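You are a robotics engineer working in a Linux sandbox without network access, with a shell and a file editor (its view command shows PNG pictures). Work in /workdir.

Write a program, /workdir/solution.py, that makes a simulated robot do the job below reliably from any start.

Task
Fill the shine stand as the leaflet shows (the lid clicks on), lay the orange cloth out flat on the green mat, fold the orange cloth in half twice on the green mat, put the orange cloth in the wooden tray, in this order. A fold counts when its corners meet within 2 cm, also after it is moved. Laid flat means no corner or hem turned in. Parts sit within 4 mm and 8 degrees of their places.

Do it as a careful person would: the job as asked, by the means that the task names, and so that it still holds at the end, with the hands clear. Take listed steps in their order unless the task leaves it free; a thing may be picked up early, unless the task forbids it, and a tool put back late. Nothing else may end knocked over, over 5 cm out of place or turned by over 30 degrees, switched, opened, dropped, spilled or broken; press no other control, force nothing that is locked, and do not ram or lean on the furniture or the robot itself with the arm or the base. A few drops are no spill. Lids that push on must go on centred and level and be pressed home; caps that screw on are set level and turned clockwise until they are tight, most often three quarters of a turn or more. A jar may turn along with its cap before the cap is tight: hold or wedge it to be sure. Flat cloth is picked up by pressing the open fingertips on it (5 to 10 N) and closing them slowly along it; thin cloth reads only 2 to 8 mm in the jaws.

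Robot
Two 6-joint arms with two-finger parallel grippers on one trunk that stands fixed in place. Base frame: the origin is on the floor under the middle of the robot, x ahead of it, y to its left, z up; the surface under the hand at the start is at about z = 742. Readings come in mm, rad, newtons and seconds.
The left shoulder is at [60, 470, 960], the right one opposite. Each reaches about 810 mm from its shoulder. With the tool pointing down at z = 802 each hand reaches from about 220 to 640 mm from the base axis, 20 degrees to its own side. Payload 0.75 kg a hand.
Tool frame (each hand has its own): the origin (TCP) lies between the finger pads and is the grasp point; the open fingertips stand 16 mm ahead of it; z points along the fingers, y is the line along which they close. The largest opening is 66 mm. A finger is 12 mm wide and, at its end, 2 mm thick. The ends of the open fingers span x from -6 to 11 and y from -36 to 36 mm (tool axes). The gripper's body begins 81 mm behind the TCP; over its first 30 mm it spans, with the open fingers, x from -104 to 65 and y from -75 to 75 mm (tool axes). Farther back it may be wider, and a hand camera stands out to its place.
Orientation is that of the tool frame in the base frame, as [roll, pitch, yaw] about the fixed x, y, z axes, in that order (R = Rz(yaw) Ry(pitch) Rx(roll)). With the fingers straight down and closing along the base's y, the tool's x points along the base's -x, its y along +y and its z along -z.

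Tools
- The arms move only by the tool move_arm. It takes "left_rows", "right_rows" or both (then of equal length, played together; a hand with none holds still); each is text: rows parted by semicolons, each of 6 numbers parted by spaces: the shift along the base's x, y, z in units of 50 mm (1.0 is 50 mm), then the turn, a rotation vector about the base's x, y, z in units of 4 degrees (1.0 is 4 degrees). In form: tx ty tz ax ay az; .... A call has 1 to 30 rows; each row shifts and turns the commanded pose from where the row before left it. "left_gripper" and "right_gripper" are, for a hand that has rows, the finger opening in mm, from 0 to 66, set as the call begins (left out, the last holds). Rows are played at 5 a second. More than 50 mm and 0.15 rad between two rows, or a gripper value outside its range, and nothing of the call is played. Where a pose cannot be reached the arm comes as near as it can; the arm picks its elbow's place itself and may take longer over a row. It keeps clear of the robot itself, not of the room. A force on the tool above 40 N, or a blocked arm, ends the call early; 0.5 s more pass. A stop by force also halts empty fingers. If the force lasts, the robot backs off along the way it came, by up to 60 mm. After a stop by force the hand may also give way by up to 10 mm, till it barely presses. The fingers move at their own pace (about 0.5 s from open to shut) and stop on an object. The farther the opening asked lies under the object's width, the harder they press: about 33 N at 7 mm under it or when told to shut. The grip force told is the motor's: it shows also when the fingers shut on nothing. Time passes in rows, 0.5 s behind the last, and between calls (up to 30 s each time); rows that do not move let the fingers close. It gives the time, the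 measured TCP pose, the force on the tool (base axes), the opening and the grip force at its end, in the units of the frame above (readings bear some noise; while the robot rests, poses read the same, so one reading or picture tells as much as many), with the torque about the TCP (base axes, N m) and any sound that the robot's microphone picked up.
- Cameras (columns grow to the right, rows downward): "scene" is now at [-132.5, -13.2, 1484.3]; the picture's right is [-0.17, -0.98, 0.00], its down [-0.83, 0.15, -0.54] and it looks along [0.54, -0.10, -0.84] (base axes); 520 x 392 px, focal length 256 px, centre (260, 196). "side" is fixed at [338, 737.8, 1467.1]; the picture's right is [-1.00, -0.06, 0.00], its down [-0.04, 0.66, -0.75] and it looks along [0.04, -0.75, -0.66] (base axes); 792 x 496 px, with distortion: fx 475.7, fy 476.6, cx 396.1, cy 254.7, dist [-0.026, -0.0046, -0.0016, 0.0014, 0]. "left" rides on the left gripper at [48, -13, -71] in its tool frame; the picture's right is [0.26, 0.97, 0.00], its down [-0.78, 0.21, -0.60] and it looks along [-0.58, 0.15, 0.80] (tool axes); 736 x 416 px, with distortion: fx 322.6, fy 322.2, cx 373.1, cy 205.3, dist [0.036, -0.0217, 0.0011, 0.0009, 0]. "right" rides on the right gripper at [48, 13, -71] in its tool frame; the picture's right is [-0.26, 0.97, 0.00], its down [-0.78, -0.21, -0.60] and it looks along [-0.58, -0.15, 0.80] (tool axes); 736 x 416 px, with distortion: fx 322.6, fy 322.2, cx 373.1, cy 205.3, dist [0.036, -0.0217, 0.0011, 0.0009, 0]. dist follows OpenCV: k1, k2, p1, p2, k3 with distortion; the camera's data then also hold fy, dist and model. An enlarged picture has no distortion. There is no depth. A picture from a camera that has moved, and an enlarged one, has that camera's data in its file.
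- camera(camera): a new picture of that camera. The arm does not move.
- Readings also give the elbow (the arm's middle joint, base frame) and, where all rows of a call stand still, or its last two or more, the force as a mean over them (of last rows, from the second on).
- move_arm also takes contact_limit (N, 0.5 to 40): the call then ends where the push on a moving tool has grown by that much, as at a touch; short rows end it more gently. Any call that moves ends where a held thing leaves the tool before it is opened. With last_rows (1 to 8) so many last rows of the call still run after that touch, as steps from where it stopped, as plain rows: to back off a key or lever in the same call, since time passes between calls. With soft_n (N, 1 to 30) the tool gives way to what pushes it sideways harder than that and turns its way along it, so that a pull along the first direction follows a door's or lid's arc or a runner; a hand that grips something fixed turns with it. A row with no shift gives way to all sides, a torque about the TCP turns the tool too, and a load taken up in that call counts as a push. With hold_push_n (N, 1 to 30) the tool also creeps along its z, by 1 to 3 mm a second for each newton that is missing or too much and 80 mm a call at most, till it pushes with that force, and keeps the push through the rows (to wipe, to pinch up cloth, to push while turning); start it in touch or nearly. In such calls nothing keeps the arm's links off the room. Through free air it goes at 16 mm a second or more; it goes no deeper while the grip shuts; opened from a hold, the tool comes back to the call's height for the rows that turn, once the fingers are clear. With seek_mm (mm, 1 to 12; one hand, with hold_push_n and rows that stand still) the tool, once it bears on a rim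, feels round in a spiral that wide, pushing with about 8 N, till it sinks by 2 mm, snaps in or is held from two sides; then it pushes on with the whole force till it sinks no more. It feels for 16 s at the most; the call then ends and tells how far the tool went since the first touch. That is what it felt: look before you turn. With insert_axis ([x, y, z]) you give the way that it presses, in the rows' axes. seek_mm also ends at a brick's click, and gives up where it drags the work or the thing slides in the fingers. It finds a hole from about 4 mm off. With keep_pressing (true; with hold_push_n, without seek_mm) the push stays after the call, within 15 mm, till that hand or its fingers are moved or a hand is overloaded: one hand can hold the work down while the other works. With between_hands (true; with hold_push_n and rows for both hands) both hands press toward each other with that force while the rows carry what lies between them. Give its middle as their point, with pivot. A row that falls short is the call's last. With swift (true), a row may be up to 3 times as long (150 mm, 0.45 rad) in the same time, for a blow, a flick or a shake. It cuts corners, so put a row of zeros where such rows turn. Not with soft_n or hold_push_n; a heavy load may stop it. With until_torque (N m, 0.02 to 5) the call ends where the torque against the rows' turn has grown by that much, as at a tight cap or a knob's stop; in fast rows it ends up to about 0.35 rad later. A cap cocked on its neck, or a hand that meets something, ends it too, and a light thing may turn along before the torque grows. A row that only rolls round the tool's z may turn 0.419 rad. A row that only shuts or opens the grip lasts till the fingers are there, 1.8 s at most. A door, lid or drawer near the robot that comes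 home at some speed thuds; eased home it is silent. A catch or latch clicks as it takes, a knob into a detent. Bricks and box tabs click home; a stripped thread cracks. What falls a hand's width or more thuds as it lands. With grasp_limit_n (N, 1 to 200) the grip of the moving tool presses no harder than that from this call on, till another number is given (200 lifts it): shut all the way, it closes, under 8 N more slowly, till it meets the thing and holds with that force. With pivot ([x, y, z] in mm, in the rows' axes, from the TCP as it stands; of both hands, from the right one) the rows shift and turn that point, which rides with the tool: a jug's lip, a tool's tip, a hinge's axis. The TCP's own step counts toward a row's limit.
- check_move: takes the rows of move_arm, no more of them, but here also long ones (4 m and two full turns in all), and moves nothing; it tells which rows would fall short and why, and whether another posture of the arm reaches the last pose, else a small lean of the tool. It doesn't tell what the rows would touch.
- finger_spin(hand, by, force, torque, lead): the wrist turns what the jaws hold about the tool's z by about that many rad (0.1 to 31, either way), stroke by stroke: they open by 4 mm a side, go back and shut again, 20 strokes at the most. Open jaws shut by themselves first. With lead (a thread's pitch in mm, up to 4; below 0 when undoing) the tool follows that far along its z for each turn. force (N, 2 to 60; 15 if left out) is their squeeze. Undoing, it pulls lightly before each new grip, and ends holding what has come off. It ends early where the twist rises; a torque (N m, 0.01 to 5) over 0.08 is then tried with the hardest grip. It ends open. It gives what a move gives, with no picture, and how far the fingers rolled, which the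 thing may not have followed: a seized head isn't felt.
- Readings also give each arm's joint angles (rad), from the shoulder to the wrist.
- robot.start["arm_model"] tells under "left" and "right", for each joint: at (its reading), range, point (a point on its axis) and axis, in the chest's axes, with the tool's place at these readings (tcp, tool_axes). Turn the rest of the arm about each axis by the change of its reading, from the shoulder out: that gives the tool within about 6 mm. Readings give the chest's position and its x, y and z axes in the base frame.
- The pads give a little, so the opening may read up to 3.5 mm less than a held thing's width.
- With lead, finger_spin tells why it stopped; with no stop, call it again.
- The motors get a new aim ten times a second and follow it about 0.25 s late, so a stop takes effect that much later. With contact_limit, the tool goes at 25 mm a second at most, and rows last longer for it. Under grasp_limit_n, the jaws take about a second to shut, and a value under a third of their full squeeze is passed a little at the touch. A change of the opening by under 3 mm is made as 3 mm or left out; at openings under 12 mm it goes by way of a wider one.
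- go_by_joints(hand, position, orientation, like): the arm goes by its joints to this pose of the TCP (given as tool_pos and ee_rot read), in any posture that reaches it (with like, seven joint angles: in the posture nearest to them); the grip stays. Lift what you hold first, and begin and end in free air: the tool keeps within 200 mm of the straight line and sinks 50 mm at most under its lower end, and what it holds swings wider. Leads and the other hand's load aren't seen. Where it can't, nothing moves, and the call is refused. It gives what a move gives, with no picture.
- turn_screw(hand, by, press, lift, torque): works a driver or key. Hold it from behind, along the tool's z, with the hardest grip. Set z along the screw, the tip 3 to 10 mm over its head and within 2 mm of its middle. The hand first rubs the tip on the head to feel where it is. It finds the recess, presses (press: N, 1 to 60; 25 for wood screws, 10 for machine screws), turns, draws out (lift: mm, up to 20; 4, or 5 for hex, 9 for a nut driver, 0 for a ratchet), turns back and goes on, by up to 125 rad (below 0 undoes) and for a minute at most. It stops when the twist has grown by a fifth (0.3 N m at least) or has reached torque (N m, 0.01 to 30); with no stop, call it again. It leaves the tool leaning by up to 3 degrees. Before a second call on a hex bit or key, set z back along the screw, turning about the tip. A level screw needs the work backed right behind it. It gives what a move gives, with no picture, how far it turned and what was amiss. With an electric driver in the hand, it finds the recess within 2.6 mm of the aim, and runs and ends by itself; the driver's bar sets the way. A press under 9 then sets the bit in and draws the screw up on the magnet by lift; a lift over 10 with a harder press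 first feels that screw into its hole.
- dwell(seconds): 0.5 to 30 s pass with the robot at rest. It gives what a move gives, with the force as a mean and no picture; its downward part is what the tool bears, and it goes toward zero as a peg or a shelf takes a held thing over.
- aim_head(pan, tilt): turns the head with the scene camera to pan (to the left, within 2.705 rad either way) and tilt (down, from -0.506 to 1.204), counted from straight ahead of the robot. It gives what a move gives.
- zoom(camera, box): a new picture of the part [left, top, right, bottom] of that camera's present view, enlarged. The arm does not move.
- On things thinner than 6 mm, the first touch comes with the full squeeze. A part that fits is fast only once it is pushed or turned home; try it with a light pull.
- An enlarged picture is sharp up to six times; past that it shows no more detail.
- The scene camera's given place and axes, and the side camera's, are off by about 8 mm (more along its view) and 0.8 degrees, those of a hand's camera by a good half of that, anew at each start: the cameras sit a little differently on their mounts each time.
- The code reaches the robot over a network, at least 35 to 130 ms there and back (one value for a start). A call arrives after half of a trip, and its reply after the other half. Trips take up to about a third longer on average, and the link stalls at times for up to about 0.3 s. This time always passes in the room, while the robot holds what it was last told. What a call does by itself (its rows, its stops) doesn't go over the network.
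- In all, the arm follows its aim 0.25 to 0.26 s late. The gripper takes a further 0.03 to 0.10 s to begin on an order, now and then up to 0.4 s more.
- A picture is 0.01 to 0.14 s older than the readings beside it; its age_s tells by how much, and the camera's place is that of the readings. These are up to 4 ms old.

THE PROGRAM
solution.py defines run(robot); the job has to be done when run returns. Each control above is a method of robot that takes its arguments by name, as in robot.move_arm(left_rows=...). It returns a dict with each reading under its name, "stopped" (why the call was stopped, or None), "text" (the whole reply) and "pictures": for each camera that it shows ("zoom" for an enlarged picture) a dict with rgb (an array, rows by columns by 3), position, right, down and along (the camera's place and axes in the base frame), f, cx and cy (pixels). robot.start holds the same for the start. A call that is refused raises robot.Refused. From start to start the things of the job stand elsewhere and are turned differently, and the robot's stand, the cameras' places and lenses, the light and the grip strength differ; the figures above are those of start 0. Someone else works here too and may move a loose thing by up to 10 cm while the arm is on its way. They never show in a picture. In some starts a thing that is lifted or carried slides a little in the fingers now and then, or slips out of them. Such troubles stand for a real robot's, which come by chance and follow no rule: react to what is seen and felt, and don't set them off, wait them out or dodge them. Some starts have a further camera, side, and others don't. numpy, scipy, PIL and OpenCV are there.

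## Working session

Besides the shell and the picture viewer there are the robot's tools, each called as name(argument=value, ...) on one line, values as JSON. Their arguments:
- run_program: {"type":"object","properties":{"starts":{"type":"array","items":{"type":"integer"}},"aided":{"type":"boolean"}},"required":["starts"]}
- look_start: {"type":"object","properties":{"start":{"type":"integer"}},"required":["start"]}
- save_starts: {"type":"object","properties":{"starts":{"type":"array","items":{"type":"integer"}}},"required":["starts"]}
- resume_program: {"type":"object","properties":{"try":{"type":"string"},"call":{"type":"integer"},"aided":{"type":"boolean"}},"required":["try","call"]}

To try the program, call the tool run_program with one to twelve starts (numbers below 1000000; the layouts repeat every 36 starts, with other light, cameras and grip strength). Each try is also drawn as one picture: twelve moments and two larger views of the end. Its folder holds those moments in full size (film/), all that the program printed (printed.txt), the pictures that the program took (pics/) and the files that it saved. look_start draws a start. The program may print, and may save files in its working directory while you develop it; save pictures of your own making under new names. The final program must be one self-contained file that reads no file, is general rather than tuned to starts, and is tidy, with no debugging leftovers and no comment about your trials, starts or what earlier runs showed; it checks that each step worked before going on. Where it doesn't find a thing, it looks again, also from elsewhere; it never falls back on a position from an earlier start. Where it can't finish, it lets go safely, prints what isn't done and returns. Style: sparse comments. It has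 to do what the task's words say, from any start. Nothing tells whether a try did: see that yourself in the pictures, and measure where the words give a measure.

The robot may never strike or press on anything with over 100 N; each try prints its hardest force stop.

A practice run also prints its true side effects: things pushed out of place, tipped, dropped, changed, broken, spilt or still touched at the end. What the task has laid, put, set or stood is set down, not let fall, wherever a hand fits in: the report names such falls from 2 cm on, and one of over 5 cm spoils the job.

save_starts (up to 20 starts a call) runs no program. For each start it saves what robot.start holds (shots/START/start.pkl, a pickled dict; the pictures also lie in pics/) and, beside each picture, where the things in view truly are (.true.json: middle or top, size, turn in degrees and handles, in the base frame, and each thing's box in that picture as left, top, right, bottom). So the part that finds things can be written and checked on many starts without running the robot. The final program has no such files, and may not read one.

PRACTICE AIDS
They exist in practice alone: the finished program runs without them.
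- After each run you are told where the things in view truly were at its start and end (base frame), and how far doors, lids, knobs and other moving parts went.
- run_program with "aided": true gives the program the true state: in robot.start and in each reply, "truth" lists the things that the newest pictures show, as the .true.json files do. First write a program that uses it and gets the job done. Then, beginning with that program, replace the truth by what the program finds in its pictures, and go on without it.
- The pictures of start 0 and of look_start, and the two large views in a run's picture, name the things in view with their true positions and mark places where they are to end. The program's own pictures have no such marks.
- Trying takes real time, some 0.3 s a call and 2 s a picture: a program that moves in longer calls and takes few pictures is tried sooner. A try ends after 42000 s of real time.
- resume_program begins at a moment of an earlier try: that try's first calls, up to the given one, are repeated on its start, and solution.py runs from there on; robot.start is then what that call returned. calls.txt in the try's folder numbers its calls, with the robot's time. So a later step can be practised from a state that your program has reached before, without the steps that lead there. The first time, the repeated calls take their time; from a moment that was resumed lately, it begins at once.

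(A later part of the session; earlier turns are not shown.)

```bash
cd /workdir && sed -n 300,320p src/cloth.py && cat src/fill.py
```

```text
        rig = self.rig
        # Far from its shoulder, the left wrist would straighten out.
        nearer = np.interp(norm((self.crosswise.p - self.left.shoulder)[:2]), [775, 805], [7, 29])

        def on(part):
            frame = start.moved(part * start.twist_to(goal))
            reach, (x, y, _) = np.abs(frame.R) @ HALF_FOLDED, frame.p
            if part:
                frame = Pose([max(x, 295 + reach[0]), min(y, self.mat.p[1] + 222 - reach[1]), MAT_Z], frame.R)
            return {arm: touching(arm, frame.apply(spot), frame.yaw + np.pi / 4)
                    for arm, spot in zip(rig.arms, ((-122, nearer, 3), (97, 2, 3)))}

        go(rig, raised(on(0), 120), grip=0)
        self.press(shape, on(0), 6)
        drag(rig, [on(part) for part in np.linspace(0, 1, 25)[1:]], 6)
        turned = self.see(goal.p, 230, 3)
        box, sides = turned.box()
        if sides.argmax() != np.abs(goal.R[:, 0]).argmax() or abs(box.yaw) > 0.25:
            raise Mishap("the cloth did not turn")
        return turned

from devlib import *
from calib import *
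from things import *
from clear import *

# ---------------------------------------------------------------- filling the stand

POCKET_FLOOR, HOLDER_TOP, LID_SEAT = 8.0, 28.0, 21.0
PAD = np.array([2.5, 0.0, 10.0])
ROBOT_BASE = Solid(Pose([-120, 0, 0]), (300, 700), 0, 870)
DOUBT = []  # DEV


class Part:
    """A loose part: where the fingertips take it, and its seat and the rim round that on the stand."""

    def __init__(self, kind, width, tip_z, spot, seat_z, rim_z, foot=TABLE_Z):
        self.kind, self.width, self.tip_z, self.foot = kind, width, tip_z, foot
        self.seat, self.depth = at_height(spot, seat_z), rim_z - seat_z
        self.rise = kind.height - tip_z + 14
        self.pose = self.doubted = None
        half = kind.half + kind.radius
        self.points = (block(np.r_[-half, 0], np.r_[half, kind.height], 10) if kind.period
                       else lathe((kind.radius, 0), (kind.radius, kind.height))[::3])

    @property
    def solid(self):
        return Solid(self.pose, self.kind.half, self.kind.radius, self.pose.p[2] + self.kind.height)

    def grip(self, yaw, tilt, shift):
        """The tool's pose in the part's frame."""
        axes = rot_z(yaw) @ rot_y(-tilt) @ TOOL_DOWN
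        height = self.tip_z + 6 * np.cos(tilt) + 6 * abs(np.sin(tilt))
        return Pose(height * UP + shift * towards(yaw) - axes @ PAD, axes)


class Filling:
    def __init__(self, rig, mat):
        self.rig, self.mat, self.arm = rig, mat, rig.left
        self.tin = Part(TIN, 52, 13, TIN_POCKET, POCKET_FLOOR, STAND_TOP)
        self.lid = Part(LID, 54, 2, TIN_POCKET, POCKET_FLOOR + LID_SEAT, POCKET_FLOOR + TIN.height)
        self.brush = Part(BRUSH, 34, 15, SLOT, POCKET_FLOOR, STAND_TOP)
        self.bottle = Part(BOTTLE, 31, 28, BOTTLE_POCKET, POCKET_FLOOR, STAND_TOP)
        self.dauber = Part(DAUBER, 24, 82, BUSH, POCKET_FLOOR, BUSH_TOP, foot=TABLE_Z + 4)
        self.parts = [self.tin, self.lid, self.brush, self.bottle, self.dauber]
        self.middle = mat.apply([-40, 340, 0])
        self.stand, self.fixed = None, [ROBOT_BASE]

    def solids(self, but=None):
        return self.fixed + [part.solid for part in self.parts if part is not but and part.pose]

    def close_views(self, point):
        views = [look_from_hand(self.rig, self.arm, point, turn) for turn in (-0.9, 0.4)]
        self.rig.park(self.arm)
        return views

    def head_view(self, point, radius):
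        view = self.rig.head_view(point, radius)
        hide_arm(view, self.arm)
        return view

    def outlooks(self):
        """Views of the stand's surroundings, each with the half sides of what to search in it."""
        yield self.head_view(self.middle + 20 * UP, 330), (260, 280)
        yield self.head_view(self.middle + 20 * UP, 450), (330, 400)
        for shift in ((-90, -70, 0), (-90, 80, 0), (70, 80, 0), (70, -70, 0)):
            view = look_from_hand(self.rig, self.arm, self.middle + shift, distance=260)
            self.rig.park(self.arm)
            yield view, (330, 400)

    def locate(self, part, view, half):
        """Finds a loose part on the table or on top of the stand."""
        pose, support = part.kind.search(view, self.middle, half, part.foot)
        if pose:
            top = view.project(pose.p + part.kind.height * UP)
            raised = view.on_level(top, TABLE_Z + STAND_TOP + part.kind.height)
            if box_distance(self.stand.local(raised), STAND.half, 0) < 0:
                pose, support = part.kind.search(view, raised, (90, 90), TABLE_Z + STAND_TOP)
        log('   ', part.kind.name, round(support, 2), end='')  # DEV
        if support > part.kind.enough:
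            part.pose = pose
        return support > part.kind.enough

    def survey(self, first):
        """Looks for the parts from first on."""
        for view, half in self.outlooks():
            found = [self.locate(part, view, half) for part in self.parts[self.parts.index(first):]]
            log()  # DEV
            if found[0]:
                return view
            keep('lost', view)  # DEV
        raise Trouble("the %s was not found" % first.kind.name)

    def find_stand(self):
        for view, half in self.outlooks():
            self.stand, support = STAND.search(view, self.middle, half)
            if support > STAND.enough:
                break
        else:
            raise Trouble("the shine stand was not found")
        plate = find_plate(view, self.middle, (300, 400))
        self.survey(self.dauber)
        pose, support = STAND.refine(self.close_views(self.stand.p + STAND_TOP * UP), self.stand)
        log('stand', round(support, 2), self.mat.local(self.stand.p), self.mat.local(pose.p), round((pose.yaw - self.mat.yaw) * 57, 2))  # DEV
        if support > STAND.enough:
            self.stand = pose
        self.fixed += [Solid(self.stand, STAND.half, 0, TABLE_Z + STAND_TOP),
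                       post(self.stand.apply(at_height(BUSH, 0)), 12, TABLE_Z + BUSH_TOP),
                       Solid(Pose(self.dauber.pose.p, self.mat.R), (20, 20), 0, TABLE_Z + HOLDER_TOP + 2)]
        if plate:
            self.fixed += [Solid(*plate, 1, TABLE_Z + 9), Solid(plate[0], plate[1] - 15, 0, TABLE_Z + 28)]

    def goal(self, part):
        if part is self.lid:
            return Pose(self.tin.pose.p + LID_SEAT * UP)
        return self.stand @ Pose(part.seat, rot_z(np.pi / 2))

    def plan(self, part):
        """A grip and the part's pose in its seat; a slot that is too far otherwise is entered leaning."""
        goal = self.goal(part)
        for lean in (0, 0.14, 0.21, 0.28) if part is self.brush else (0,):
            planned = self.roomiest(part, Pose(goal.p + 14 * lean * UP, rot_y(-lean) @ goal.R))
            if planned:
                log('lean', lean)  # DEV
                return planned
        raise Trouble("the %s is out of reach" % part.kind.name)

    def roomiest(self, part, goal):
        """The grip and the turn of the goal that leave the hand most room; None if there are none."""
        arm, solids = self.arm, self.solids(part)
        turns = np.radians(np.arange(0, 360, 180 if part.kind.period else 15))
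        wide, narrow = hand_points(min(66, part.width + 14)), hand_points(min(66, part.width + 8))

        def merit(tool, points, others):
            if not (arm.can_take(tool) and arm.can_take(tool.shifted(45 * UP))):
                return -np.inf
            q = arm.joints_for(tool)
            strain = 0.5 * q[5] ** 2 + 2 * q[3] ** 2 + 25 * max(0, q[1] - 0.85)
            return min(clearance(tool, others, points), 12) - strain

        best = (-np.inf,)
        for shift in (0, 12, -12) if part.kind.period else (0,):
            for tilt in np.radians([0, 8, -8, 16, -16, 22, -22, 28, -28, 34, -34, 40, -40, 48, 56]):
                grips = [part.grip(turn, tilt, shift) for turn in turns]
                taking = np.array([merit(part.pose @ grip, wide, solids) for grip in grips])
                setting = np.array([merit(goal @ grip, narrow, solids[:1] + solids[2:]) for grip in grips])
                score = (min(taking.max(), setting.max()) + 0.2 * (taking.max() + setting.max())
                         - 8 * abs(tilt) - 0.05 * abs(shift))
                if score > best[0]:
                    best = score, grips[taking.argmax()], turns[setting.argmax()] - turns[taking.argmax()]
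                    chosen = np.round([score, taking.max(), setting.max(), shift, tilt * 57.3])  # DEV
        if best[0] == -np.inf:
            return None
        log('plan', part.kind.name, chosen)  # DEV
        return best[1], goal @ Pose(np.zeros(3), rot_z(best[2]))

    def travel(self, goal, points, solids, **options):
        """Goes to goal at the lowest height at which points, in the tool's frame, pass over everything."""
        arm = self.arm
        for lift in range(0, 160, 8):
            height = max(arm.aim.p[2], goal.p[2]) + lift
            ends = [arm.eased(Pose(at_height(pose.p, height), pose.R), 10) for pose in (arm.aim, goal)]
            if min(clearance(pose, solids, points) for pose in arm.line(*ends, 24)) > 9:
                break
        return self.rig.move({arm: ends + [goal]}, step=30, rest=3, **options)

    def withdraw(self, rise):
        arm = self.arm
        top = at_height(arm.aim.p, max(arm.aim.p[2] + rise + 10, TABLE_Z + 160))
        way = [arm.aim.shifted(rise * UP), arm.easy_tool(top, arm.aim.yaw), arm.home]
        if not self.rig.move({arm: way}, free=False):
            self.rig.move({arm: [arm.easy_tool(top, arm.aim.yaw), arm.home]})

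    def holds(self, part):
        return abs(self.arm.opening - part.width) < 5

    def take(self, part):
        """Grips the part; returns the grip and the part's pose in its seat, or None."""
        rig, arm = self.rig, self.arm
        overview = self.survey(part)
        grip, goal = self.plan(part)
        expected, opening = part.pose, min(66, part.width + 14)
        if not self.travel((expected @ grip).shifted(part.rise * UP), hand_points(66), self.solids(), grip=66):
            return None
        view = hand_view(rig, arm)
        turn = 0.03 if part.kind.period else 0
        pose, support = fit_pose([view], part.kind.pieces, expected, [1, 1, 1, 0, 0, turn])
        log('  near', round(support, 2), pose.p - expected.p, ptruth(rig, self.mat, part.kind, pose))  # DEV
        keep(part.kind.name + ' near', view, pose)  # DEV
        if support < 0.45 or norm(expected.twist_to(pose) * [1, 1, 1, 0, 0, 60]) > 5:
            # It has been moved, or it lies askew: that shows if it is found in the same place again.
            again = part.doubted is not None and norm(part.doubted - expected.p) < 3
            part.doubted = expected.p
            if not again:
                return None
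            pose, support = fit_pose([view, overview], part.kind.pieces, expected, [5, 5, 5, 0.15, 0.15, 3 * turn],
                                     (12, 8, 5, 3, 1.5))
            log('  askew', round(support, 2), expected.twist_to(pose) * S6, ptruth(rig, self.mat, part.kind, pose))  # DEV
        if support > 0.45:
            part.pose = pose
        tool = part.pose @ grip
        rig.move({arm: [tool.shifted((part.rise - 8) * UP)]}, grip=opening)
        rig.settle({arm: tool.shifted((part.rise - 9) * UP)}, 1.5, 2)
        if rig.move({arm: [tool]}, step=8, rest=1) and arm.pose.p[2] < tool.p[2] + 4:
            rig.move({arm: [tool]}, grip=0, grasp_limit_n=25, free=False)
            st(rig, '  shut', arm)  # DEV
            if self.holds(part):
                grip = part.pose.inverse() @ arm.pose
                return grip.shifted(-grip.R[:, 1] * (grip.p @ grip.R[:, 1])), goal
            rig.move({arm: [tool]}, grip=opening, free=False)
        return None

    def in_hand(self, part, grip):
        """Where the tool is on the held part, as the hand and the head see it."""
        arm = self.arm
        middle = arm.pose.apply(grip.local(part.kind.height / 2 * UP))
        views = [hand_view(self.rig, arm), self.head_view(middle, 140)]
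        local = [view.placed(arm.pose.inverse() @ view.pose) for view in views]
        # The dauber's wooden shaft hangs before wood and brass.
        pieces = [(grip.local(points), ANY_EDGE if part is self.dauber and tint is YELLOW else tint)
                  for points, tint in part.kind.pieces]
        spread = [3, 0.5, 2, 0 if part is self.brush else 0.005, 0.06, 0.005]
        slip, support = max((fit_pose(local, pieces, Pose(np.zeros(3)), spread, reaches, PAD)
                             for reaches in ((3, 1.5, 0.8), (6, 3, 1.5, 0.8), (14, 9, 6, 3, 1.5, 0.8))),
                            key=lambda fit: fit[1])
        log('  in hand', round(support, 2), slip.apply(PAD) - PAD, np.degrees(rotvec(slip.R)), ptruth(self.rig, self.mat, part.kind, arm.pose @ slip @ grip.inverse()))  # DEV
        keep(part.kind.name + ' held', views, arm.pose, grip, slip)  # DEV
        return grip @ slip.inverse() if support > 0.3 else grip

    def insert(self, tool, depth):
        """Lowers the held part by depth past a rim, stirring where it catches."""
        rig, arm = self.rig, self.arm
        tool = tool.shifted(-0.8 * towards(arm.outward(tool.p)))
        rig.move({arm: [tool.shifted((depth + 4) * UP)]}, step=5, rest=1)
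        rig.settle({arm: tool.shifted((depth + 3) * UP)}, 1.0, 2)
        height, radii = depth, [3.5, 2.5, 2.5, 1.5]
        ways = np.r_[circle(np.zeros(3), 1, 12)[0], np.zeros((1, 3))]
        for _ in range(8):
            level = tool.shifted((height - 4.5 if height > max(depth - 7, 3) else -1.5) * UP)
            rig.move({arm: [level]}, step=2.5, rest=1, free=False)
            height = arm.pose.p[2] - tool.p[2]
            st(rig, '  down %.1f' % height, arm)  # DEV
            if height < 2.5 or not radii or arm.opening < 5:
                break
            if arm.pose.p[2] > level.p[2] + 2:
                radius = radii.pop()
                rig.play({arm: [arm.straining(tool.shifted(height * UP + radius * way), 2.5 * way - 4.5 * UP)
                                for way in ways]}, free=False)
                height = arm.pose.p[2] - tool.p[2]
                st(rig, '  stir', arm)  # DEV
        return height < 2.5 and arm.opening > 5

    def carry(self, part, grip, goal, depth):
        """Brings the held part into a seat of that depth; returns the last grip and whether it sank home."""
        rig, arm = self.rig, self.arm
        rig.move({arm: [arm.aim.shifted((36 if part is self.dauber else 12) * UP)]}, step=8, free=False)
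        for _ in range(4):
            points = np.r_[hand_points(part.width), grip.local(part.points)]
            if self.holds(part):
                self.travel((goal @ grip).shifted((depth + 12) * UP), points, self.solids(part))
            if not self.holds(part):
                break
            grip = self.in_hand(part, grip)
            if self.insert(goal @ grip, depth):
                return grip, True
            peek(rig, goal.p + 25 * UP, 90)  # DEV
        return grip, False

    def press_lid(self, snaps):
        """Presses on the lid with the shut fingertips until it clicks."""
        rig, arm = self.rig, self.arm
        top = self.lid.pose.p + LID.height * UP
        tool = arm.easy_tool(top, arm.outward(top))
        tool = tool.shifted(-tool.R @ FINGERTIP)
        rig.move({arm: [tool.shifted(12 * UP)]}, grip=0, rest=3)
        rig.move({arm: [tool.shifted(1.5 * UP)]}, step=3, free=False)
        for force in (8, 16, 23, 29, 34, 38):
            if not rig.move({arm: [arm.aim]}, rows=3, rest=1, push=-force * UP) or rig.snaps > snaps:
                break
        st(rig, '  pressed %d' % force, arm)  # DEV
        rig.move({arm: [tool.shifted(3 * UP), tool.shifted(25 * UP)]}, rows=3, free=False)
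        rig.move({arm: [arm.aim]}, grip=66, rest=2, free=False)

    def sits(self, part, goal, views):
        """Whether the pictures show the part in its seat."""
        if part is self.dauber:
            pose, support = fit_pose(views, DAUBER.pieces[:1], goal, [0, 0, 1.5, 0.05, 0.05, 0], (9, 5, 3, 1.5))
        else:
            turns = [0, 0.02, 0.02] if part is self.brush else [0.02, 0.02, 0]
            pose, support = fit_pose(views, part.kind.pieces, goal, [1.5, 1.5, 1.5] + turns)
        middle = part.kind.height / 2 * UP
        log('  placed', round(support, 2), pose.apply(middle) - goal.apply(middle), goal.twist_to(pose)[3:] * 57, ptruth(self.rig, self.mat, part.kind, goal))  # DEV
        keep(part.kind.name + ' placed', views, pose)  # DEV
        part.pose = Pose(at_height(pose.apply(middle), goal.p[2]), goal.R)
        return (support > 0.3 and norm(pose.apply(middle) - goal.apply(middle)) < 5
                and norm(goal.twist_to(pose)[3:]) < 0.12)

    def checked(self, part, view):
        """Whether the part is in its seat; in doubt it is looked at from two more sides."""
        goal = self.goal(part)
        overview = self.head_view(goal.p + 30 * UP, 140)
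        if self.sits(part, goal, [view, overview]):
            if DOUBT: log('  DOUBT', self.sits(part, goal, self.close_views(goal.p + part.kind.height * UP) + [overview]))  # DEV
            return True
        return self.sits(part, goal, self.close_views(goal.p + part.kind.height * UP) + [overview])

    def put(self, part):
        rig, arm = self.rig, self.arm
        taken = self.take(part)
        if not taken:
            self.withdraw(part.rise)
            return False
        (grip, goal), snaps = taken, rig.snaps
        grip, home = self.carry(part, grip, goal, part.depth)
        if self.holds(part) and not home:
            self.carry(part, grip, part.pose, TABLE_Z + HOLDER_TOP - part.foot if part is self.dauber else 3)
        if self.holds(part):
            rig.move({arm: [arm.pose]}, rows=2, push=-2 * UP)
            rig.move({arm: [arm.aim]}, grip=min(66, part.width + 10), free=False)
        rig.move({arm: [arm.aim.shifted(part.rise * UP)]}, step=12, rest=3, free=False)
        if home and part is self.lid:
            part.pose = goal
            self.press_lid(snaps)
            home = rig.snaps > snaps
        view = hand_view(rig, arm)
        self.withdraw(20)
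        return home and self.checked(part, view)

    def fill(self):
        self.find_stand()
        for part in self.parts:
            if not any(self.put(part) for _ in range(5)):
                raise Trouble("the %s could not be set in its place" % part.kind.name)
        log('ALL FILLED'); snap(self.rig, 'stand', self.stand.p + 30 * UP, 200); checkpoint(self.rig, self.mat, 'filled')  # DEV
```

```bash
cd /workdir && cat src/core.py
```

```text
import copy
from contextlib import suppress

import cv2
import numpy as np
from scipy import ndimage
from scipy.optimize import least_squares
from scipy.spatial.transform import Rotation

# ---------------------------------------------------------------- geometry (mm, rad)

UP = np.array([0.0, 0.0, 1.0])
TOOL_DOWN = np.diag([-1.0, 1.0, -1.0])
POSE_SCALE = np.array([1, 1, 1, 0.003, 0.003, 0.003])
MAT_Z = 742.0
TABLE_Z = MAT_Z - 2


def rot(vector):
    return cv2.Rodrigues(np.asarray(vector, float))[0]


def rotvec(matrix):
    return Rotation.from_matrix(matrix).as_rotvec()


def rot_y(angle):
    c, s = np.cos(angle), np.sin(angle)
    return np.array([[c, 0, s], [0, 1, 0], [-s, 0, c]])


def rot_z(angle):
    c, s = np.cos(angle), np.sin(angle)
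    return np.array([[c, -s, 0], [s, c, 0], [0, 0, 1]])


def norm(vector):
    return np.linalg.norm(vector, axis=-1)


def unit(vector):
    vector = np.asarray(vector, float)
    return vector / (norm(vector)[..., None] + 1e-12)


def wrap(angle, period=2 * np.pi):
    return (angle + period / 2) % period - period / 2


def heading(vector):
    return np.arctan2(vector[1], vector[0])


def towards(angle):
    return np.array([np.cos(angle), np.sin(angle), 0.0])


def at_height(point, z):
    return np.array([point[0], point[1], z], float)


def meet_level(origin, rays, z):
    return origin + rays * ((z - origin[2]) / np.minimum(rays[..., 2], -0.02))[..., None]


def segment(a, b, count):
    """Points along a line, and its direction at each."""
    a, b = np.array(a, float), np.array(b, float)
    steps = (np.arange(count)[:, None] + 0.5) / count
    return a + steps * (b - a), np.tile(unit(b - a), (count, 1))


def join(curves):
    return [np.concatenate(column) for column in zip(*curves)]


def rectangle(centre, half_x, half_y, count, trim=0.0):
    signs = np.array([[1, 1, 0], [-1, 1, 0], [-1, -1, 0], [1, -1, 0]])
    corners = centre + signs * [half_x, half_y, 0]
    return join(segment(a + trim * unit(b - a), b - trim * unit(b - a), count)
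                for a, b in zip(corners, np.roll(corners, -1, 0)))


def circle(centre, radius, count):
    a = np.arange(count) * 2 * np.pi / count
    return (centre + radius * np.c_[np.cos(a), np.sin(a), 0 * a],
            np.c_[-np.sin(a), np.cos(a), 0 * a])


def box_distance(points, half, radius):
    """Signed distance in the plane from a rectangle that is grown by radius."""
    out = np.abs(points[..., :2]) - half
    return norm(np.maximum(out, 0)) + np.minimum(out.max(-1), 0) - radius


class Pose:
    def __init__(self, position, axes=None):
        self.p = np.array(position, float)
        self.R = np.eye(3) if axes is None else axes

    def __matmul__(self, other):
        return Pose(self.apply(other.p), self.R @ other.R)

    def apply(self, points):
        return np.asarray(points, float) @ self.R.T + self.p

    def local(self, points):
        return (np.asarray(points, float) - self.p) @ self.R

    def inverse(self):
        return Pose(-self.p @ self.R, self.R.T)

    def shifted(self, shift):
        return Pose(self.p + shift, self.R)

    def moved(self, twist):
        return Pose(self.p + twist[:3], rot(twist[3:6]) @ self.R)

    def twist_to(self, other):
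        return np.r_[other.p - self.p, rotvec(other.R @ self.R.T)]

    @property
    def yaw(self):
        return heading(self.R[:, 1]) - np.pi / 2


class Trouble(Exception):
    """A step that could not be done."""


# ---------------------------------------------------------------- pictures

class View:
    """A picture with the camera that took it."""

    def __init__(self, picture):
        self.rgb = picture["rgb"]
        u, _, v = np.linalg.svd(np.c_[picture["right"], picture["down"], picture["along"]])
        self.pose = Pose(picture["position"], u @ v)
        self.focal = np.array([picture["f"], picture.get("fy", picture["f"])])
        self.centre = np.array([picture["cx"], picture["cy"]]) - 0.5
        self.dist = np.array(picture.get("dist", np.zeros(5)), float)
        self.size = np.array(self.rgb.shape[1::-1])
        self.hidden = np.zeros(self.rgb.shape[:2], np.uint8)

    def placed(self, pose):
        view = copy.copy(self)
        view.pose = pose
        return view

    def moved(self, twist):
        return self.placed(self.pose.moved(twist))

    def project(self, points):
        local = self.pose.local(points)
        depth = np.maximum(local[..., 2], 1e-3)
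        x, y = local[..., 0] / depth, local[..., 1] / depth
        if self.dist.any():
            k1, k2, p1, p2, k3 = self.dist
            r = np.minimum(x * x + y * y, 2.2)
            gain = 1 + r * (k1 + r * (k2 + r * k3))
            a, b = np.clip(x, -2, 2), np.clip(y, -2, 2)
            x = x * gain + 2 * p1 * a * b + p2 * (r + 2 * a * a)
            y = y * gain + p1 * (r + 2 * b * b) + 2 * p2 * a * b
        return np.stack([x, y], -1) * self.focal + self.centre

    def rays(self, pixels):
        flat = (np.asarray(pixels, float) - self.centre) / self.focal
        if self.dist.any():
            flat = cv2.undistortPoints(flat.reshape(-1, 1, 2), np.eye(3), self.dist).reshape(flat.shape)
        return np.concatenate([flat, np.ones(flat.shape[:-1] + (1,))], -1) @ self.pose.R.T

    def on_level(self, pixels, z):
        return meet_level(self.pose.p, self.rays(pixels), z)

    def inside(self, pixels, margin=0):
        return ((pixels >= margin) & (pixels <= self.size - 1 - margin)).all(-1)

    def scale(self, points):
        """Pixels to the millimetre."""
        return self.focal[0] / np.maximum(self.pose.local(points)[..., 2], 1.0)

    def across(self, points, tangents):
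        """Pixels of points on a curve, and the curve's normals in the picture."""
        pixels = self.project(points)
        along = unit(self.project(points + 0.2 * tangents) - pixels)
        return pixels, np.c_[-along[:, 1], along[:, 0]]


def sample(image, pixels):
    shape = pixels.shape[:-1]
    grid = np.clip(pixels, -9999, 9999).reshape(-1, shape[-1], 2).astype(np.float32)
    values = cv2.remap(image, grid[..., 0], grid[..., 1], cv2.INTER_LINEAR, borderMode=cv2.BORDER_REPLICATE)
    return values.reshape(shape + image.shape[2:])


def blur(image, sigma):
    return cv2.GaussianBlur(image.astype(np.float32), (0, 0), sigma)


def disc(radius):
    return cv2.getStructuringElement(cv2.MORPH_ELLIPSE, (2 * int(radius) + 1,) * 2)


def profiles(image, pixels, normals, offsets, spread=(0,)):
    """The image across a curve at each of its pixels, averaged a little along it."""
    along = np.c_[normals[:, 1], -normals[:, 0]][:, None]
    lines = pixels[:, None] + offsets[:, None] * normals[:, None]
    return np.mean([sample(image, lines + step * along) for step in spread], 0)


def peaks(scores, offsets):
    """Offset and height of the highest peak in each row."""
    best = np.clip(scores.argmax(1), 1, len(offsets) - 2)
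    a, b, c = (scores[np.arange(len(scores)), best + k] for k in (-1, 0, 1))
    part = np.clip(0.5 * (a - c) / np.minimum(a - 2 * b + c, -1e-9), -1, 1)
    return offsets[best] + part * (offsets[1] - offsets[0]), np.where((b >= a) & (b >= c), b, 0)


def greenness(rgb):
    smooth = blur(rgb, 0.7) + 6
    red, green, blue = np.moveaxis(smooth, -1, 0)
    return (green - red - 2 * np.maximum(blue - 1.15 * green, 0)) / (green + red)


def largest_blob(mask):
    count, labels, stats, _ = cv2.connectedComponentsWithStats(mask.astype(np.uint8))
    if count < 2:
        return np.zeros(mask.shape, np.uint8)
    return (labels == 1 + stats[1:, cv2.CC_STAT_AREA].argmax()).astype(np.uint8)


def outline(mask):
    contours = cv2.findContours(mask.astype(np.uint8), cv2.RETR_EXTERNAL, cv2.CHAIN_APPROX_NONE)[0]
    return max(contours, key=cv2.contourArea)[:, 0].astype(float)


def solve(residuals, start, scale, **options):
    """Robust least squares with steps sized by scale."""
    scale = np.asarray(scale, float)

    def jacobian(x):
        here = residuals(x)
        return np.array([(residuals(x + step) - here) / step.sum() for step in np.diag(scale * 0.1)]).T

    options = {"loss": "soft_l1", "max_nfev": 25, "xtol": 1e-4, "ftol": 1e-5, **options}
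    return least_squares(residuals, start, jacobian, x_scale=scale, **options)


# ---------------------------------------------------------------- arms

UPPER_ARM, ELBOW_OFFSET, FOREARM, HAND = 305.85, 0.196, 300.0, 200.0
STIFFNESS = np.array([300e3, 300e3, 220e3, 100e3, 100e3, 30e3])  # N mm / rad
FINGERTIP = np.array([3.0, 0.0, 16.0])
# Calibration: joint zeros, camera shift and turn on its mount, shift of the shoulder.
CALIBRATION_SPREAD = np.array([0.025, 0.01, 0.01, 0.05, 0.04, 0.05, 4, 4, 4, 0.008, 0.008, 0.008, 14, 14, 2.5])


class Arm:
    def __init__(self, side, start):
        self.side = side
        model = start["arm_model"][side]
        self.shoulder = np.round(np.add(model["point"][1], start["chest position"]))
        self.sense = np.sign(model["axis"][0][2])
        self.limits = np.delete(model["range"], 2, 0)
        self.calibration = np.zeros(15)
        # How far each joint's command has to lead it while it turns backward, and forward.
        self.lead = np.array([[-3, -26, -23, -4, -5, -8], [3, -4, 0, 4, 5, 8]]) / 1000
        self.drift = np.zeros(6)
        self.push = np.zeros(3)
        self.read(start)
        self.mount_as_read = self.reading.inverse() @ View(start["pictures"][side]).pose
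        self.command = self.reading
        self.aim = self.pose

    def read(self, reply):
        axes = Rotation.from_euler("xyz", reply[self.side + "_ee_rot"]).as_matrix()
        self.reading = Pose(reply[self.side + "_tool_pos"], axes)
        self.cocked = reply[self.side + "_joint angles"][5] < 0  # the wrist is bent back
        self.joints = self.inverse(self.reading)
        self.opening = reply[self.side + "_opening"]
        self.force = np.array(reply.get(self.side + "_mean force", reply[self.side + "_force"]))

    def chain(self, q):
        """Tool pose, and a point and the direction of each joint's axis."""
        waist = rot_z(self.sense * q[0])
        elbow = self.shoulder + waist @ rot_y(q[1] + ELBOW_OFFSET) @ UP * UPPER_ARM
        forearm = waist @ rot_y(q[1] + q[2]) @ rot_z(self.sense * q[3])
        wrist = elbow + forearm[:, 2] * FOREARM
        axes = forearm @ rot_y(q[4]) @ rot_z(self.sense * q[5])
        points = [self.shoulder, self.shoulder, elbow, wrist, wrist, wrist]
        directions = [self.sense * UP, waist[:, 1], waist[:, 1], self.sense * forearm[:, 2],
                      forearm[:, 1], self.sense * axes[:, 2]]
        return Pose(wrist + axes[:, 2] * HAND, axes), np.array(points), np.array(directions)

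    def forward(self, q):
        return self.chain(q)[0]

    def inverse(self, pose):
        wrist = pose.p - pose.R[:, 2] * HAND - self.shoulder
        span = min(norm(wrist), UPPER_ARM + FOREARM - 0.01)
        lift = np.arccos((span ** 2 + UPPER_ARM ** 2 - FOREARM ** 2) / (2 * span * UPPER_ARM))
        bend = np.arccos((span ** 2 - UPPER_ARM ** 2 - FOREARM ** 2) / (2 * UPPER_ARM * FOREARM))
        q0 = heading(wrist)
        q1 = np.arctan2(norm(wrist[:2]), wrist[2]) - lift - ELBOW_OFFSET
        q2 = bend + ELBOW_OFFSET
        m = (rot_z(q0) @ rot_y(q1 + q2)).T @ pose.R
        q3, q4, q5 = heading(m[:, 2]), np.arccos(np.clip(m[2, 2], -1, 1)), np.arctan2(m[2, 1], -m[2, 0])
        if self.cocked:
            q3, q4, q5 = wrap(q3 + np.pi), -q4, wrap(q5 + np.pi)
        return np.array([self.sense * q0, q1, q2, self.sense * q3, q4, self.sense * q5])

    def true_pose(self, q, calibration):
        return self.forward(q + calibration[:6]).shifted(calibration[12:])

    def mount(self, calibration):
        return self.mount_as_read.moved(calibration[6:12])

    def camera(self, q, calibration):
        return self.true_pose(q, calibration) @ self.mount(calibration)

    @property
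    def pose(self):
        return self.true_pose(self.joints, self.calibration)

    def joints_for(self, pose):
        return self.inverse(pose.shifted(-self.calibration[12:])) - self.calibration[:6]

    def reaches(self, pose, margin=12.0):
        wrist = pose.p - pose.R[:, 2] * HAND - self.calibration[12:]
        return norm(wrist - self.shoulder) < UPPER_ARM + FOREARM - margin

    def overreach(self, wrists, ways):
        """By about how many mm the wrist's places, with the tool along ways, lie beyond easy reach."""
        wrists = wrists - self.shoulder - self.calibration[12:]
        span, out = norm(wrists), unit(wrists * [1, 1, 0])
        lift = np.arccos(np.minimum(span / (UPPER_ARM + FOREARM), 1))
        pitch = np.arccos(wrists[..., 2] / span)
        forearm = out * np.sin(pitch + lift)[..., None] + UP * np.cos(pitch + lift)[..., None]
        bend = np.arccos(np.clip((forearm * ways).sum(-1), -1, 1))
        return np.max([0 * span, span - UPPER_ARM - FOREARM + 17, 200 * (0.2 - bend),
                       150 * (pitch - lift - ELBOW_OFFSET - self.calibration[1] - self.limits[1, 1] + 0.04)], 0)

    def can_take(self, pose):
        q = self.joints_for(pose)
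        return (self.reaches(pose) and q[4] > 0.25
                and (q > self.limits[:, 0] + 0.08).all() and (q < self.limits[:, 1] - 0.08).all())

    def outward(self, point):
        return heading(np.asarray(point) - self.shoulder)

    def tool(self, point, yaw, lean=0.0):
        """The tool at point, turned by yaw, its fingers leaning away from the shoulder."""
        out = self.outward(point)
        return Pose(point, rot_z(out) @ rot_y(-lean) @ rot_z(yaw - out) @ TOOL_DOWN)

    @property
    def home(self):
        return self.tool(self.shoulder + [230, 0, 70], 0.0)

    def eased(self, pose, margin=14.0):
        """The pose, leaning further where the arm would not reach it."""
        lean = rot(0.03 * np.cross(towards(self.outward(pose.p)), UP))
        for _ in range(50):
            if not self.reaches(pose, margin):
                pose = Pose(pose.p, lean @ pose.R)
        return pose

    def unwound(self, pose):
        """The pose, rolled back where the last joint would come to its end."""
        roll = self.joints[5] + wrap(self.joints_for(pose)[5] - self.joints[5])
        excess = roll - np.clip(roll, *(self.limits[5] + [0.07, -0.07]))
        return Pose(pose.p, pose.R @ rot_z(-self.sense * excess))

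    def easy_tool(self, point, yaw, lean=0.0):
        return self.eased(self.tool(point, yaw, lean), 25)

    def straightened(self, pose, bend):
        """The pose, swung about the fingertips till the wrist is bent by just that much."""
        tip = pose.apply(FINGERTIP)
        line, long = tip - self.shoulder - self.calibration[12:], FOREARM + HAND + FINGERTIP[2]
        steeper = np.arccos((norm(line) ** 2 + long ** 2 - UPPER_ARM ** 2) / (2 * norm(line) * long))
        way = rot((steeper + bend * FOREARM / long) * unit(np.cross(UP, line))) @ unit(line)
        axes = rot(unit(np.cross(pose.R[:, 2], way)) * np.arccos(pose.R[:, 2] @ way)) @ pose.R
        return Pose(tip - axes @ FINGERTIP, axes)

    def give(self, pose):
        """How far each joint yields to a force at the tool."""
        _, points, directions = self.chain(self.joints_for(pose))
        return np.cross(directions, pose.p - points) / STIFFNESS[:, None]

    def straining(self, pose, force):
        """The pose to aim at so as to push with force while held at pose."""
        return self.true_pose(self.joints_for(pose) + self.give(pose) @ force, self.calibration)

    def row(self, pose, push):
        """The next row, allowing for the sag, friction and give of the joints."""
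        q, levers = self.joints_for(pose), self.give(pose)
        change = q - self.joints_for(self.aim) + levers @ (push - self.push)
        self.drift = np.clip(self.drift + change / 0.0015, -1, 1)
        backward, forward = self.lead[0] - [0, 0.02 * (np.sin(q[1]) - 0.2), 0, 0, 0, 0], self.lead[1]
        lead = backward + (forward - backward) * (self.drift + 1) / 2
        twist = self.command.twist_to(self.forward(q + lead + levers @ push))
        twist /= max(1, norm(twist[:3]) / 49.5, norm(twist[3:]) / 0.148)
        self.command, self.aim, self.push = self.command.moved(twist), pose, push
        return " ".join("%.5f" % v for v in np.r_[twist[:3] / 50, np.degrees(twist[3:]) / 4])

    def learn(self):
        """Adapts the leads to what a move in free air fell short by."""
        miss = np.clip(self.joints_for(self.aim) - self.joints, -0.008, 0.008)
        self.lead += 0.45 * miss * np.array([self.drift < -0.7, self.drift > 0.7])

    def restart(self, command):
        self.aim, self.command, self.push, self.drift = self.pose, command, np.zeros(3), np.zeros(6)

    def line(self, start, goal, count):
        """Poses along a straight line; the tool turns the way that the wrist allows."""
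        def split(pose):
            swing = np.cross(-UP, pose.R[:, 2])
            swing = unit(swing) * np.arccos(np.clip(-pose.R[2, 2], -1, 1))
            out = self.outward(pose.p)
            return np.r_[pose.p, swing, out + wrap(Pose(pose.p, rot(-swing) @ pose.R).yaw - out)]

        a, b = split(start), split(goal)
        if abs(wrap(b[6] - a[6])) < 1:
            b[6] = a[6] + wrap(b[6] - a[6])
        count = max(count, int(np.ceil(norm((b - a)[3:]) / 0.125)))
        return [Pose(v[:3], rot(v[3:6]) @ rot_z(v[6]) @ TOOL_DOWN) for v in np.linspace(a, b, count + 1)[1:]]


class Rig:
    """The robot, in a frame in which the mat lies level."""

    def __init__(self, robot):
        self.robot = robot
        self.left, self.right = self.arms = [Arm(side, robot.start) for side in ("left", "right")]
        self.head, self.obstacles = None, []
        self.reply = robot.start
        self.snaps = 0

    def take(self, reply):
        self.reply = reply
        self.snaps += any(line.startswith("heard") and ("snap" in line or "click" in line)
                          for line in reply["text"].splitlines())
        for arm in self.arms:
            arm.read(reply)
        return reply

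    def play(self, paths, grip=None, push=None, free=True, **options):
        """Plays equally long lists of poses; each hand's push (N) goes over to push on the way."""
        count = len(next(iter(paths.values())))
        pushes = {arm: np.linspace(arm.push, np.zeros(3) if push is None else push, count + 1)[1:] for arm in paths}
        for first in range(0, count, 30):
            call = dict(options)
            for arm, poses in paths.items():
                rows = map(arm.row, poses[first:first + 30], pushes[arm][first:first + 30])
                call[arm.side + "_rows"] = ";".join(rows)
                if grip is not None:
                    call[arm.side + "_gripper"] = float(grip[arm] if isinstance(grip, dict) else grip)
            reply = self.take(self.robot.move_arm(**call))
            if reply["stopped"] or "out of reach" in reply["text"]:
                for arm in paths:
                    self.jump(arm, arm.pose.shifted(2 * UP), arm.cocked)
                return False
        if free and push is None:
            for arm in paths:
                arm.learn()
        return True

    def move(self, routes, step=40.0, rows=1, rest=0, **options):
        """Moves each hand through its list of poses in straight lines, step mm a row."""
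        paths = {arm: [arm.aim] for arm in routes}
        for goals in zip(*routes.values()):
            legs = [(arm, paths[arm][-1], goal) for arm, goal in zip(routes, goals)]
            count = max(len(arm.line(a, b, max(rows, int(np.ceil(norm(b.p - a.p) / step))))) for arm, a, b in legs)
            for arm, a, b in legs:
                paths[arm] += arm.line(a, b, count)
        return self.play({arm: path[1:] + path[-1:] * rest for arm, path in paths.items()}, **options)

    def settle(self, goals, tolerance=1.0, tries=4):
        """Corrects the hands in free air until they are at their goals."""
        for _ in range(tries):
            off = [arm for arm, goal in goals.items()
                   if norm(arm.pose.twist_to(goal) * [1, 1, 0.5, 50, 50, 20]) > tolerance]
            if not off:
                break
            for arm in off:
                arm.aim, arm.drift = arm.pose, np.zeros(6)
            self.move({arm: [goals[arm]] for arm in off}, step=10, rest=1)

    def jump(self, arm, pose, cocked=False):
        """An absolute move, after which the commanded pose is known."""
        arm.cocked = cocked
        q = arm.joints_for(pose) + arm.lead.mean(0)
        command = arm.forward(q)
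        try:
            done = not self.take(self.robot.go_by_joints(
                hand=arm.side, position=command.p.tolist(), like=np.insert(q, 2, 0).tolist(),
                orientation=Rotation.from_matrix(command.R).as_euler("xyz").tolist()))["stopped"]
        except self.robot.Refused:
            done = False
            arm.read(self.reply)
        arm.restart(command if done else arm.reading)
        return done

    def jump_near(self, arm, pose, cocked=False):
        shifts = [0, 0, 0], [0, -30, 40], [30, -60, 80], [-40, 0, 100]
        return any(self.jump(arm, pose.shifted(shift), cocked) for shift in shifts)

    def park(self, *arms):
        for arm in arms or self.arms:
            if arm.cocked or abs(arm.joints[3] + arm.joints[5]) > 2.8:
                self.jump_near(arm, arm.home)
        self.move({arm: [arm.home] for arm in arms or self.arms})

    def head_view(self, point, radius):
        """An enlarged picture from the head that reaches radius mm to each side of point."""
        size = self.head.size
        half = np.minimum(radius * self.head.scale(point) * size / size[0], size / 2)
        centre = np.clip(self.head.project(point), half, size - half)
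        box = [float(v) for v in np.r_[centre - half, centre + half]]
        return View(self.robot.zoom(camera="scene", box=box)["pictures"]["zoom"]).placed(self.head.pose)
```

```bash
cd /workdir && cat src/main.py src/devlib.py dev/full.py dev/full_cloth.py src/pair.py
```

```text
from fill import *
from cloth import *

# ---------------------------------------------------------------- the job

def get_ready(rig):
    """Finds the mat and calibrates the cameras and the hands on it."""
    for arm in rig.arms:
        rig.jump(arm, arm.home)
    mat = find_mat(rig)
    calibrate_hands(rig, mat)
    rig.park()
    return recentre(rig, mat)


def run(robot):
    robot = Proxy(robot)  # DEV
    rig = Rig(robot)
    to_do = ["fill the shine stand", "lay the cloth flat and fold it twice", "put the cloth in the tray"]
    try:
        mat = get_ready(rig)
        TM.append(np.array(robot.truth['green mat']['top'])); side_init(rig)  # DEV
        filling = Filling(rig, mat)
        filling.fill()
        to_do.pop(0)
        rig.obstacles = filling.solids()[1:]
        folding = Folding(rig, mat)
        folding.fold()
        to_do.pop(0)
        folding.put_away()
        print("The job is done.")
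        log('DONE')  # DEV
    except (Trouble, robot.Refused) as trouble:
        print("Stopped: %s. Not done: %s." % (trouble, "; ".join(to_do)))
        log('TROUBLE', trouble)  # DEV
        let_go(rig)
import os,pickle,time,sys
from core import *
np.set_printoptions(precision=1,suppress=True,linewidth=190)
class Proxy:
    "records every call, for offline work"
    def __init__(s,robot): s._r=robot; s.start=robot.start; s.Refused=robot.Refused; s.calls=[]; s.truth={t['name']:t for t in robot.start.get('truth',[])}
    def __getattr__(s,n):
        f=getattr(s._r,n)
        def g(**k):
            try: r=f(**k)
            except s.Refused as e: log('REFUSED',len(s.calls),n,e); raise
            s.calls.append((n,k,r))
            if r.get('pictures'): s.truth.update({t['name']:t for t in r.get('truth',[])})
            if r['stopped']: log('STOPPED',len(s.calls),r['stopped'])
            if not r.get('pictures'):
                for l in r['text'].split('\n'):
                    if not l.startswith(('t:','left_','right_','left joints','right joints','chest','head pan','stops so far')) and l.strip() and l!=r['stopped']: log('TEXT',len(s.calls),l[:200])
            return r
        return g
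_f=None
def log(*a,**k):
    global _f
    if _f is None: _f=open('log.txt','w')
    print(*a,file=_f,flush=True,**k)
def save_state(rig,name,**extra):
    r=rig.robot; rig.robot=None
    pickle.dump((rig,extra),open(name+'.pkl','wb')); rig.robot=r; log('state',name,'at call',len(r.calls))
def load_state(robot,path):
    rig,extra=pickle.load(open(path,'rb')); rig.robot=robot; rig.snaps=0; return rig,extra
def cloth_truth(rig,mat,tag=''):
    v=rig.head_view(mat.p-[25,0,0],310); t=rig.robot.truth['orange cloth']; c=np.array(t['own_corners'])
    log(tag,len(rig.robot.calls),'cloth',(c-at_height(mat.p,0)).astype(int).tolist(),t['lies_open'],t['top_z'],'sides',norm(c-np.roll(c,-1,0)))
    return c
def peek(rig,p,r=150):
    if 'side' not in SIDE: return
    v=SIDE['side']; c=v.project(p); h=r*v.scale(p)*np.array([1,.63])
    rig.robot.zoom(camera='side',box=[float(x) for x in np.r_[c-h,c+h]])
SIDE={}
def side_init(rig):
    try: SIDE['side']=View(rig.robot.camera(camera='side')['pictures']['side'])
    except Exception as e: log('no side',e)
S6=[1,1,1,57,57,57]
def st(rig,tag,*arms):
    log(tag,len(rig.robot.calls),*['%s %.1f %.1f %.1f F%d %d %d o%.1f'%(a.side[0],*a.aim.twist_to(a.pose)[:3],*a.force.round(),a.opening) for a in arms or rig.arms])
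def begin(robot):
    from calib import find_mat,calibrate_hands
    robot=Proxy(robot); rig=Rig(robot); path='/workdir/cache/%d.pkl'%start_no()
    if os.path.exists(path):
        old,ex=pickle.load(open(path,'rb')); mat,tm=ex['mat'],ex['true_mat']; rig.head=old.head
        for a,b in zip(rig.arms,old.arms): a.calibration=b.calibration; a.lead=b.lead
        for arm in rig.arms: rig.jump(arm,arm.home)
        rig.take(robot.aim_head(pan=-0.06,tilt=0.88)); rig.take(robot.dwell(seconds=.5))
        from calib import fit_grid
        rig.head=rig.head.placed(fit_grid(rig.head_view(mat.p-[25,0,0],310),mat,(8,4,2))[0].pose)
    else:
        for arm in rig.arms: rig.jump(arm,arm.home)
        mat=find_mat(rig); tm=np.array(robot.truth['green mat']['top'])
        calibrate_hands(rig,mat); rig.park(); save_state(rig,'cal',mat=mat,true_mat=tm)
    from calib import recentre
    mat=recentre(rig,mat); side_init(rig); TM.append(tm)
    return rig,mat
TM=[]
def resume(robot,path):
    rig,ex=load_state(Proxy(robot),'/workdir/runs/'+path+'.pkl'); TM.append(ex['true_mat']); side_init(rig); return rig,ex['mat']
def checkpoint(rig,mat,name): save_state(rig,name,mat=mat,true_mat=TM[0])
def start_no(): return int(os.getcwd().split('start')[-1].split('_')[0])
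def ctruth(rig,tag=''):
    t=rig.robot.truth.get('orange cloth')
    if not t or not TM: return
    c=np.array(t['own_corners'])-TM[0]
    log(tag,len(rig.robot.calls),'TRUE',c.astype(int).tolist(),t['lies_open'],t['top_z'],'sides',norm(c-np.roll(c,-1,0)))
    return c
NAMES={'wax tin':'small wax tin','tin lid':'blue tin lid','bottle':'white lotion bottle','dauber':'dauber','brush':'red shine brush'}
def ptruth(rig,mat,kind,pose):
    t=rig.robot.truth.get(NAMES[kind.name])
    if not t or not TM: return ''
    return 'TRUE %.1f %.1f %.1f t%d'%(*(mat.apply(np.array(t['centre'])-TM[0])-pose.apply([0,0,kind.height/2])),t['tilt'])
KEPT=[]
def keep(name,*a):
    KEPT.append(name); pickle.dump(a,open('k%02d %s.pkl'%(len(KEPT),name),'wb'))

_play=Rig.play
def _checked(self,paths,**k):
    from clear import hand_points,Solid
    from scipy.spatial import cKDTree
    P=hand_points(40); B=Solid(Pose([-120,0,0]),(300,700),0,870); n=len(next(iter(paths.values()))); gap=body=stand=999
    for i in list(range(0,n,2))+[n-1]:
        a,b=[(paths[x][i] if x in paths else x.aim).apply(P) for x in self.arms]
        gap=min(gap,cKDTree(a).query(b[::2],distance_upper_bound=60)[0].min()); body=min(body,B.distance(a).min(),B.distance(b).min())
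        if VS or self.obstacles: stand=min(stand,*[S.distance(np.r_[a,b]).min() for S in VS or self.obstacles])
    for a,ps in paths.items():
        q4=min(abs(a.joints_for(p)[4]) for p in ps); sp=max(norm(p.p-p.R[:,2]*HAND-a.shoulder-a.calibration[12:]) for p in ps)
        if q4<.2 or sp>598: log('TEXT sing',len(self.robot.calls),a.side,'q4 %.2f span %.0f'%(q4,sp),[(f.function,f.lineno) for f in __import__('inspect').stack() if f.function not in('go','carry','move','_checked','settle')][:2])
    if gap<1 or body<0 or stand<20: log('TEXT close',len(self.robot.calls),'gap %.0f body %.0f stand %.0f'%(gap,body,stand))
    return _play(self,paths,**k)
Rig.play=_checked
def spread(c,n):
    if c is None: return ''
    d=c[:,None]-c[None]
    if n==1: d=np.array([c[3]-c[0],c[2]-c[1]])
    return 'xy %.0f 3d %.0f'%(norm(d[...,:2]).max(),norm(d).max())+(' %s'%d.astype(int).tolist() if n==1 else '')
def snap(rig,name,point,radius):
    v=rig.head_view(point,radius); cv2.imwrite('v_%s.png'%name,v.rgb[...,::-1]); return v
def sidesnap(rig,name,p,r):
    if 'side' not in SIDE: return
    v=SIDE['side']; c=v.project(p); h=r*v.scale(p)*np.array([1,.63])
    cv2.imwrite('v_%s.png'%name,rig.robot.zoom(camera='side',box=[float(x) for x in np.r_[c-h,c+h]])['pictures']['zoom']['rgb'][...,::-1])

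def true_corners(f): return f.mat.apply(np.array(f.rig.robot.truth['orange cloth']['own_corners'])-TM[0])
def I(v): return str(np.round(v).astype(int).tolist()).replace(' ','')
def note(f,name,shape,F,pts=()):
    cv2.imwrite('v_%s.png'%name,shape.view.rgb[...,::-1]); c=true_corners(f); keep(name,shape.view,f.mat,F,c)
    log('NOTE',name,'FL,FR,NR,NL',I(F.local(c)),'seen',I(F.local(pts)[:,:2]) if len(pts) else '')

VS=[]
def virtual_stand(mat):
    from things import BOTTLE_POCKET,BUSH,TIN_POCKET,SLOT
    from clear import Solid,post
    S=mat@Pose([25.5,325,0])
    VS[:]=[Solid(S,(65,90),0,758),post(S.apply([*BOTTLE_POCKET,0]),16,818),post(S.apply([*BUSH,0]),13,854),post(S.apply([*TIN_POCKET,0]),27,782),Solid(S@Pose([*SLOT,0]),(17,55),0,780)]
def again(f,step,s):
    from cloth import Mishap
    for k in range(3):
        try: return step(s)
        except Mishap as e:
            log('TROUBLE',step.__name__,e)
            if 'pinch' not in str(e) and 'moved' not in str(e): raise
            f.rig.move({a:[a.aim.shifted(-UP*15*(a.opening<15))] for a in f.rig.arms},step=10)
            f.rig.move({a:[a.aim.shifted(UP*110)] for a in f.rig.arms},grip=40,step=15); f.rig.park(); s=f.see()
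    raise Trouble('gave up')

def away(rig):
    "fewer things in view at the end"
    rig.robot.aim_head(pan=-2.6,tilt=-.4)
    if min(a.opening for a in rig.arms)>15: rig.move({a:[a.tool(a.shoulder+[420,0,330],0,1.5)] for a in rig.arms})
Arm.cocked=False; Rig.obstacles=[]

def report(f,step,s):
    name=dict(spread='flat0',flatten='flat',fold_once='fold1',fold_again='fold2',stow='tray').get(step,step); c=true_corners(f)
    note(f,name,s,f.place if name=='fold2' else f.mat)
    if 'flat' in name: log('RESULT flat',f.rig.robot.truth['orange cloth']['lies_open'],I(norm(c-np.roll(c,-1,0))))
    if name=='fold1': log('RESULT f1',spread(c,1))
    if name=='fold2': log('RESULT f2',spread(c,2),I(f.place.local(c)))
    if name=='pat': log('RESULT pat',spread(c,2))
    if name=='face': log('RESULT face',spread(c,2))
    if name=='tray': log('RESULT stow',spread(c,2),I(f.mat.local(c)))
    else: checkpoint(f.rig,f.mat,name)
import sys; sys.path.insert(0,'/workdir/src')
import main
V={s:dict(yaw=0) for s in (176,212,156,192)}
def run(robot):
    main.P.update(V.get(main.start_no(),{})); main.run(robot)
import sys; sys.path.insert(0,'/workdir/src')
from cloth import *
V={}
def run(robot):
    P.update(V.get(start_no(),{}))
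    try:
        rig,mat=begin(robot); virtual_stand(mat); rig.obstacles=VS; f=Folding(rig,mat); f.fold(); f.put_away(); log('DONE')
    except Trouble as e: log('TROUBLE',e); let_go(rig)
    away(rig)
from core import *
from clear import *

# ---------------------------------------------------------------- two hands on one hem

TILTS, ROLLS = np.radians(np.arange(-78, 79, 2.0)), np.radians(np.arange(-78, 79, 2.0))


def lean_costs(arm, tip, frame, side, tilt, roll):
    """For each tilt along the hem, the cost of the best lean across it with which the arm reaches tip."""
    tilts, rolls = np.meshgrid(TILTS, ROLLS, indexing="ij")
    back = np.stack([np.cos(tilts) * np.sin(rolls), np.sin(tilts), np.cos(tilts) * np.cos(rolls)], -1) @ frame.R.T
    excess = arm.overreach(tip + (HAND + FINGERTIP[2]) * back, -back)
    level = 400 if tip[2] < MAT_Z + 8 else 1
    weights = (1, level) if side % 2 else (level, 1)
    cost = weights[0] * (tilts - tilt) ** 2 + weights[1] * (rolls - roll) ** 2 + 10 * excess
    return cost.min(1), ROLLS[cost.argmin(1)]


def finger_pose(frame, tip, side, tilt, roll):
    """The tool with its fingertips at tip and its bracket turned by side right angles from the frame's x."""
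    axes = frame.R @ rot_y(roll) @ rot([-tilt, 0, 0]) @ rot_z(side * np.pi / 2) @ TOOL_DOWN
    return Pose(tip - axes @ FINGERTIP + 6 * abs(axes[2, 0]) * UP, axes)


def hand_at(arm, frame, spot, side, roll=0.0, tilt=0.0):
    tip = frame.apply(spot)
    costs, rolls = lean_costs(arm, tip, frame, side, tilt, roll)
    return finger_pose(frame, tip, side, TILTS[costs.argmin()], rolls[costs.argmin()])


def hands_at(arms, frame, spots, roll=0.0, sides=(1, -1), tilts=(0, 0)):
    """Poses for the hands on the frame's +y and -y side, leaning no more than reach and room ask."""
    tips = frame.apply(spots)
    height = tips[:, 2].min() - MAT_Z
    (first, rolls_a), (second, rolls_b) = (lean_costs(arm, tip, frame, side, tilt, roll)
                                           for arm, tip, side, tilt in zip(arms, tips, sides, tilts))
    a, b = np.meshgrid(TILTS, TILTS, indexing="ij")
    room = norm(tips[0] - tips[1]) * np.cos((a + b) / 2) + np.where(a > b, 90, 220) * (a - b) - 146
    room -= 45 * (sides[0] == sides[1])
    grazing = np.maximum(np.maximum(a, -b) - 0.55 - height / 150, 0)
    i, j = np.unravel_index((first[:, None] + second + 0.02 * np.maximum(-room, 0) + 50 * grazing).argmin(), a.shape)
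    return {arms[0]: finger_pose(frame, tips[0], sides[0], TILTS[i], rolls_a[i]),
            arms[1]: finger_pose(frame, tips[1], sides[1], TILTS[j], rolls_b[j])}
```

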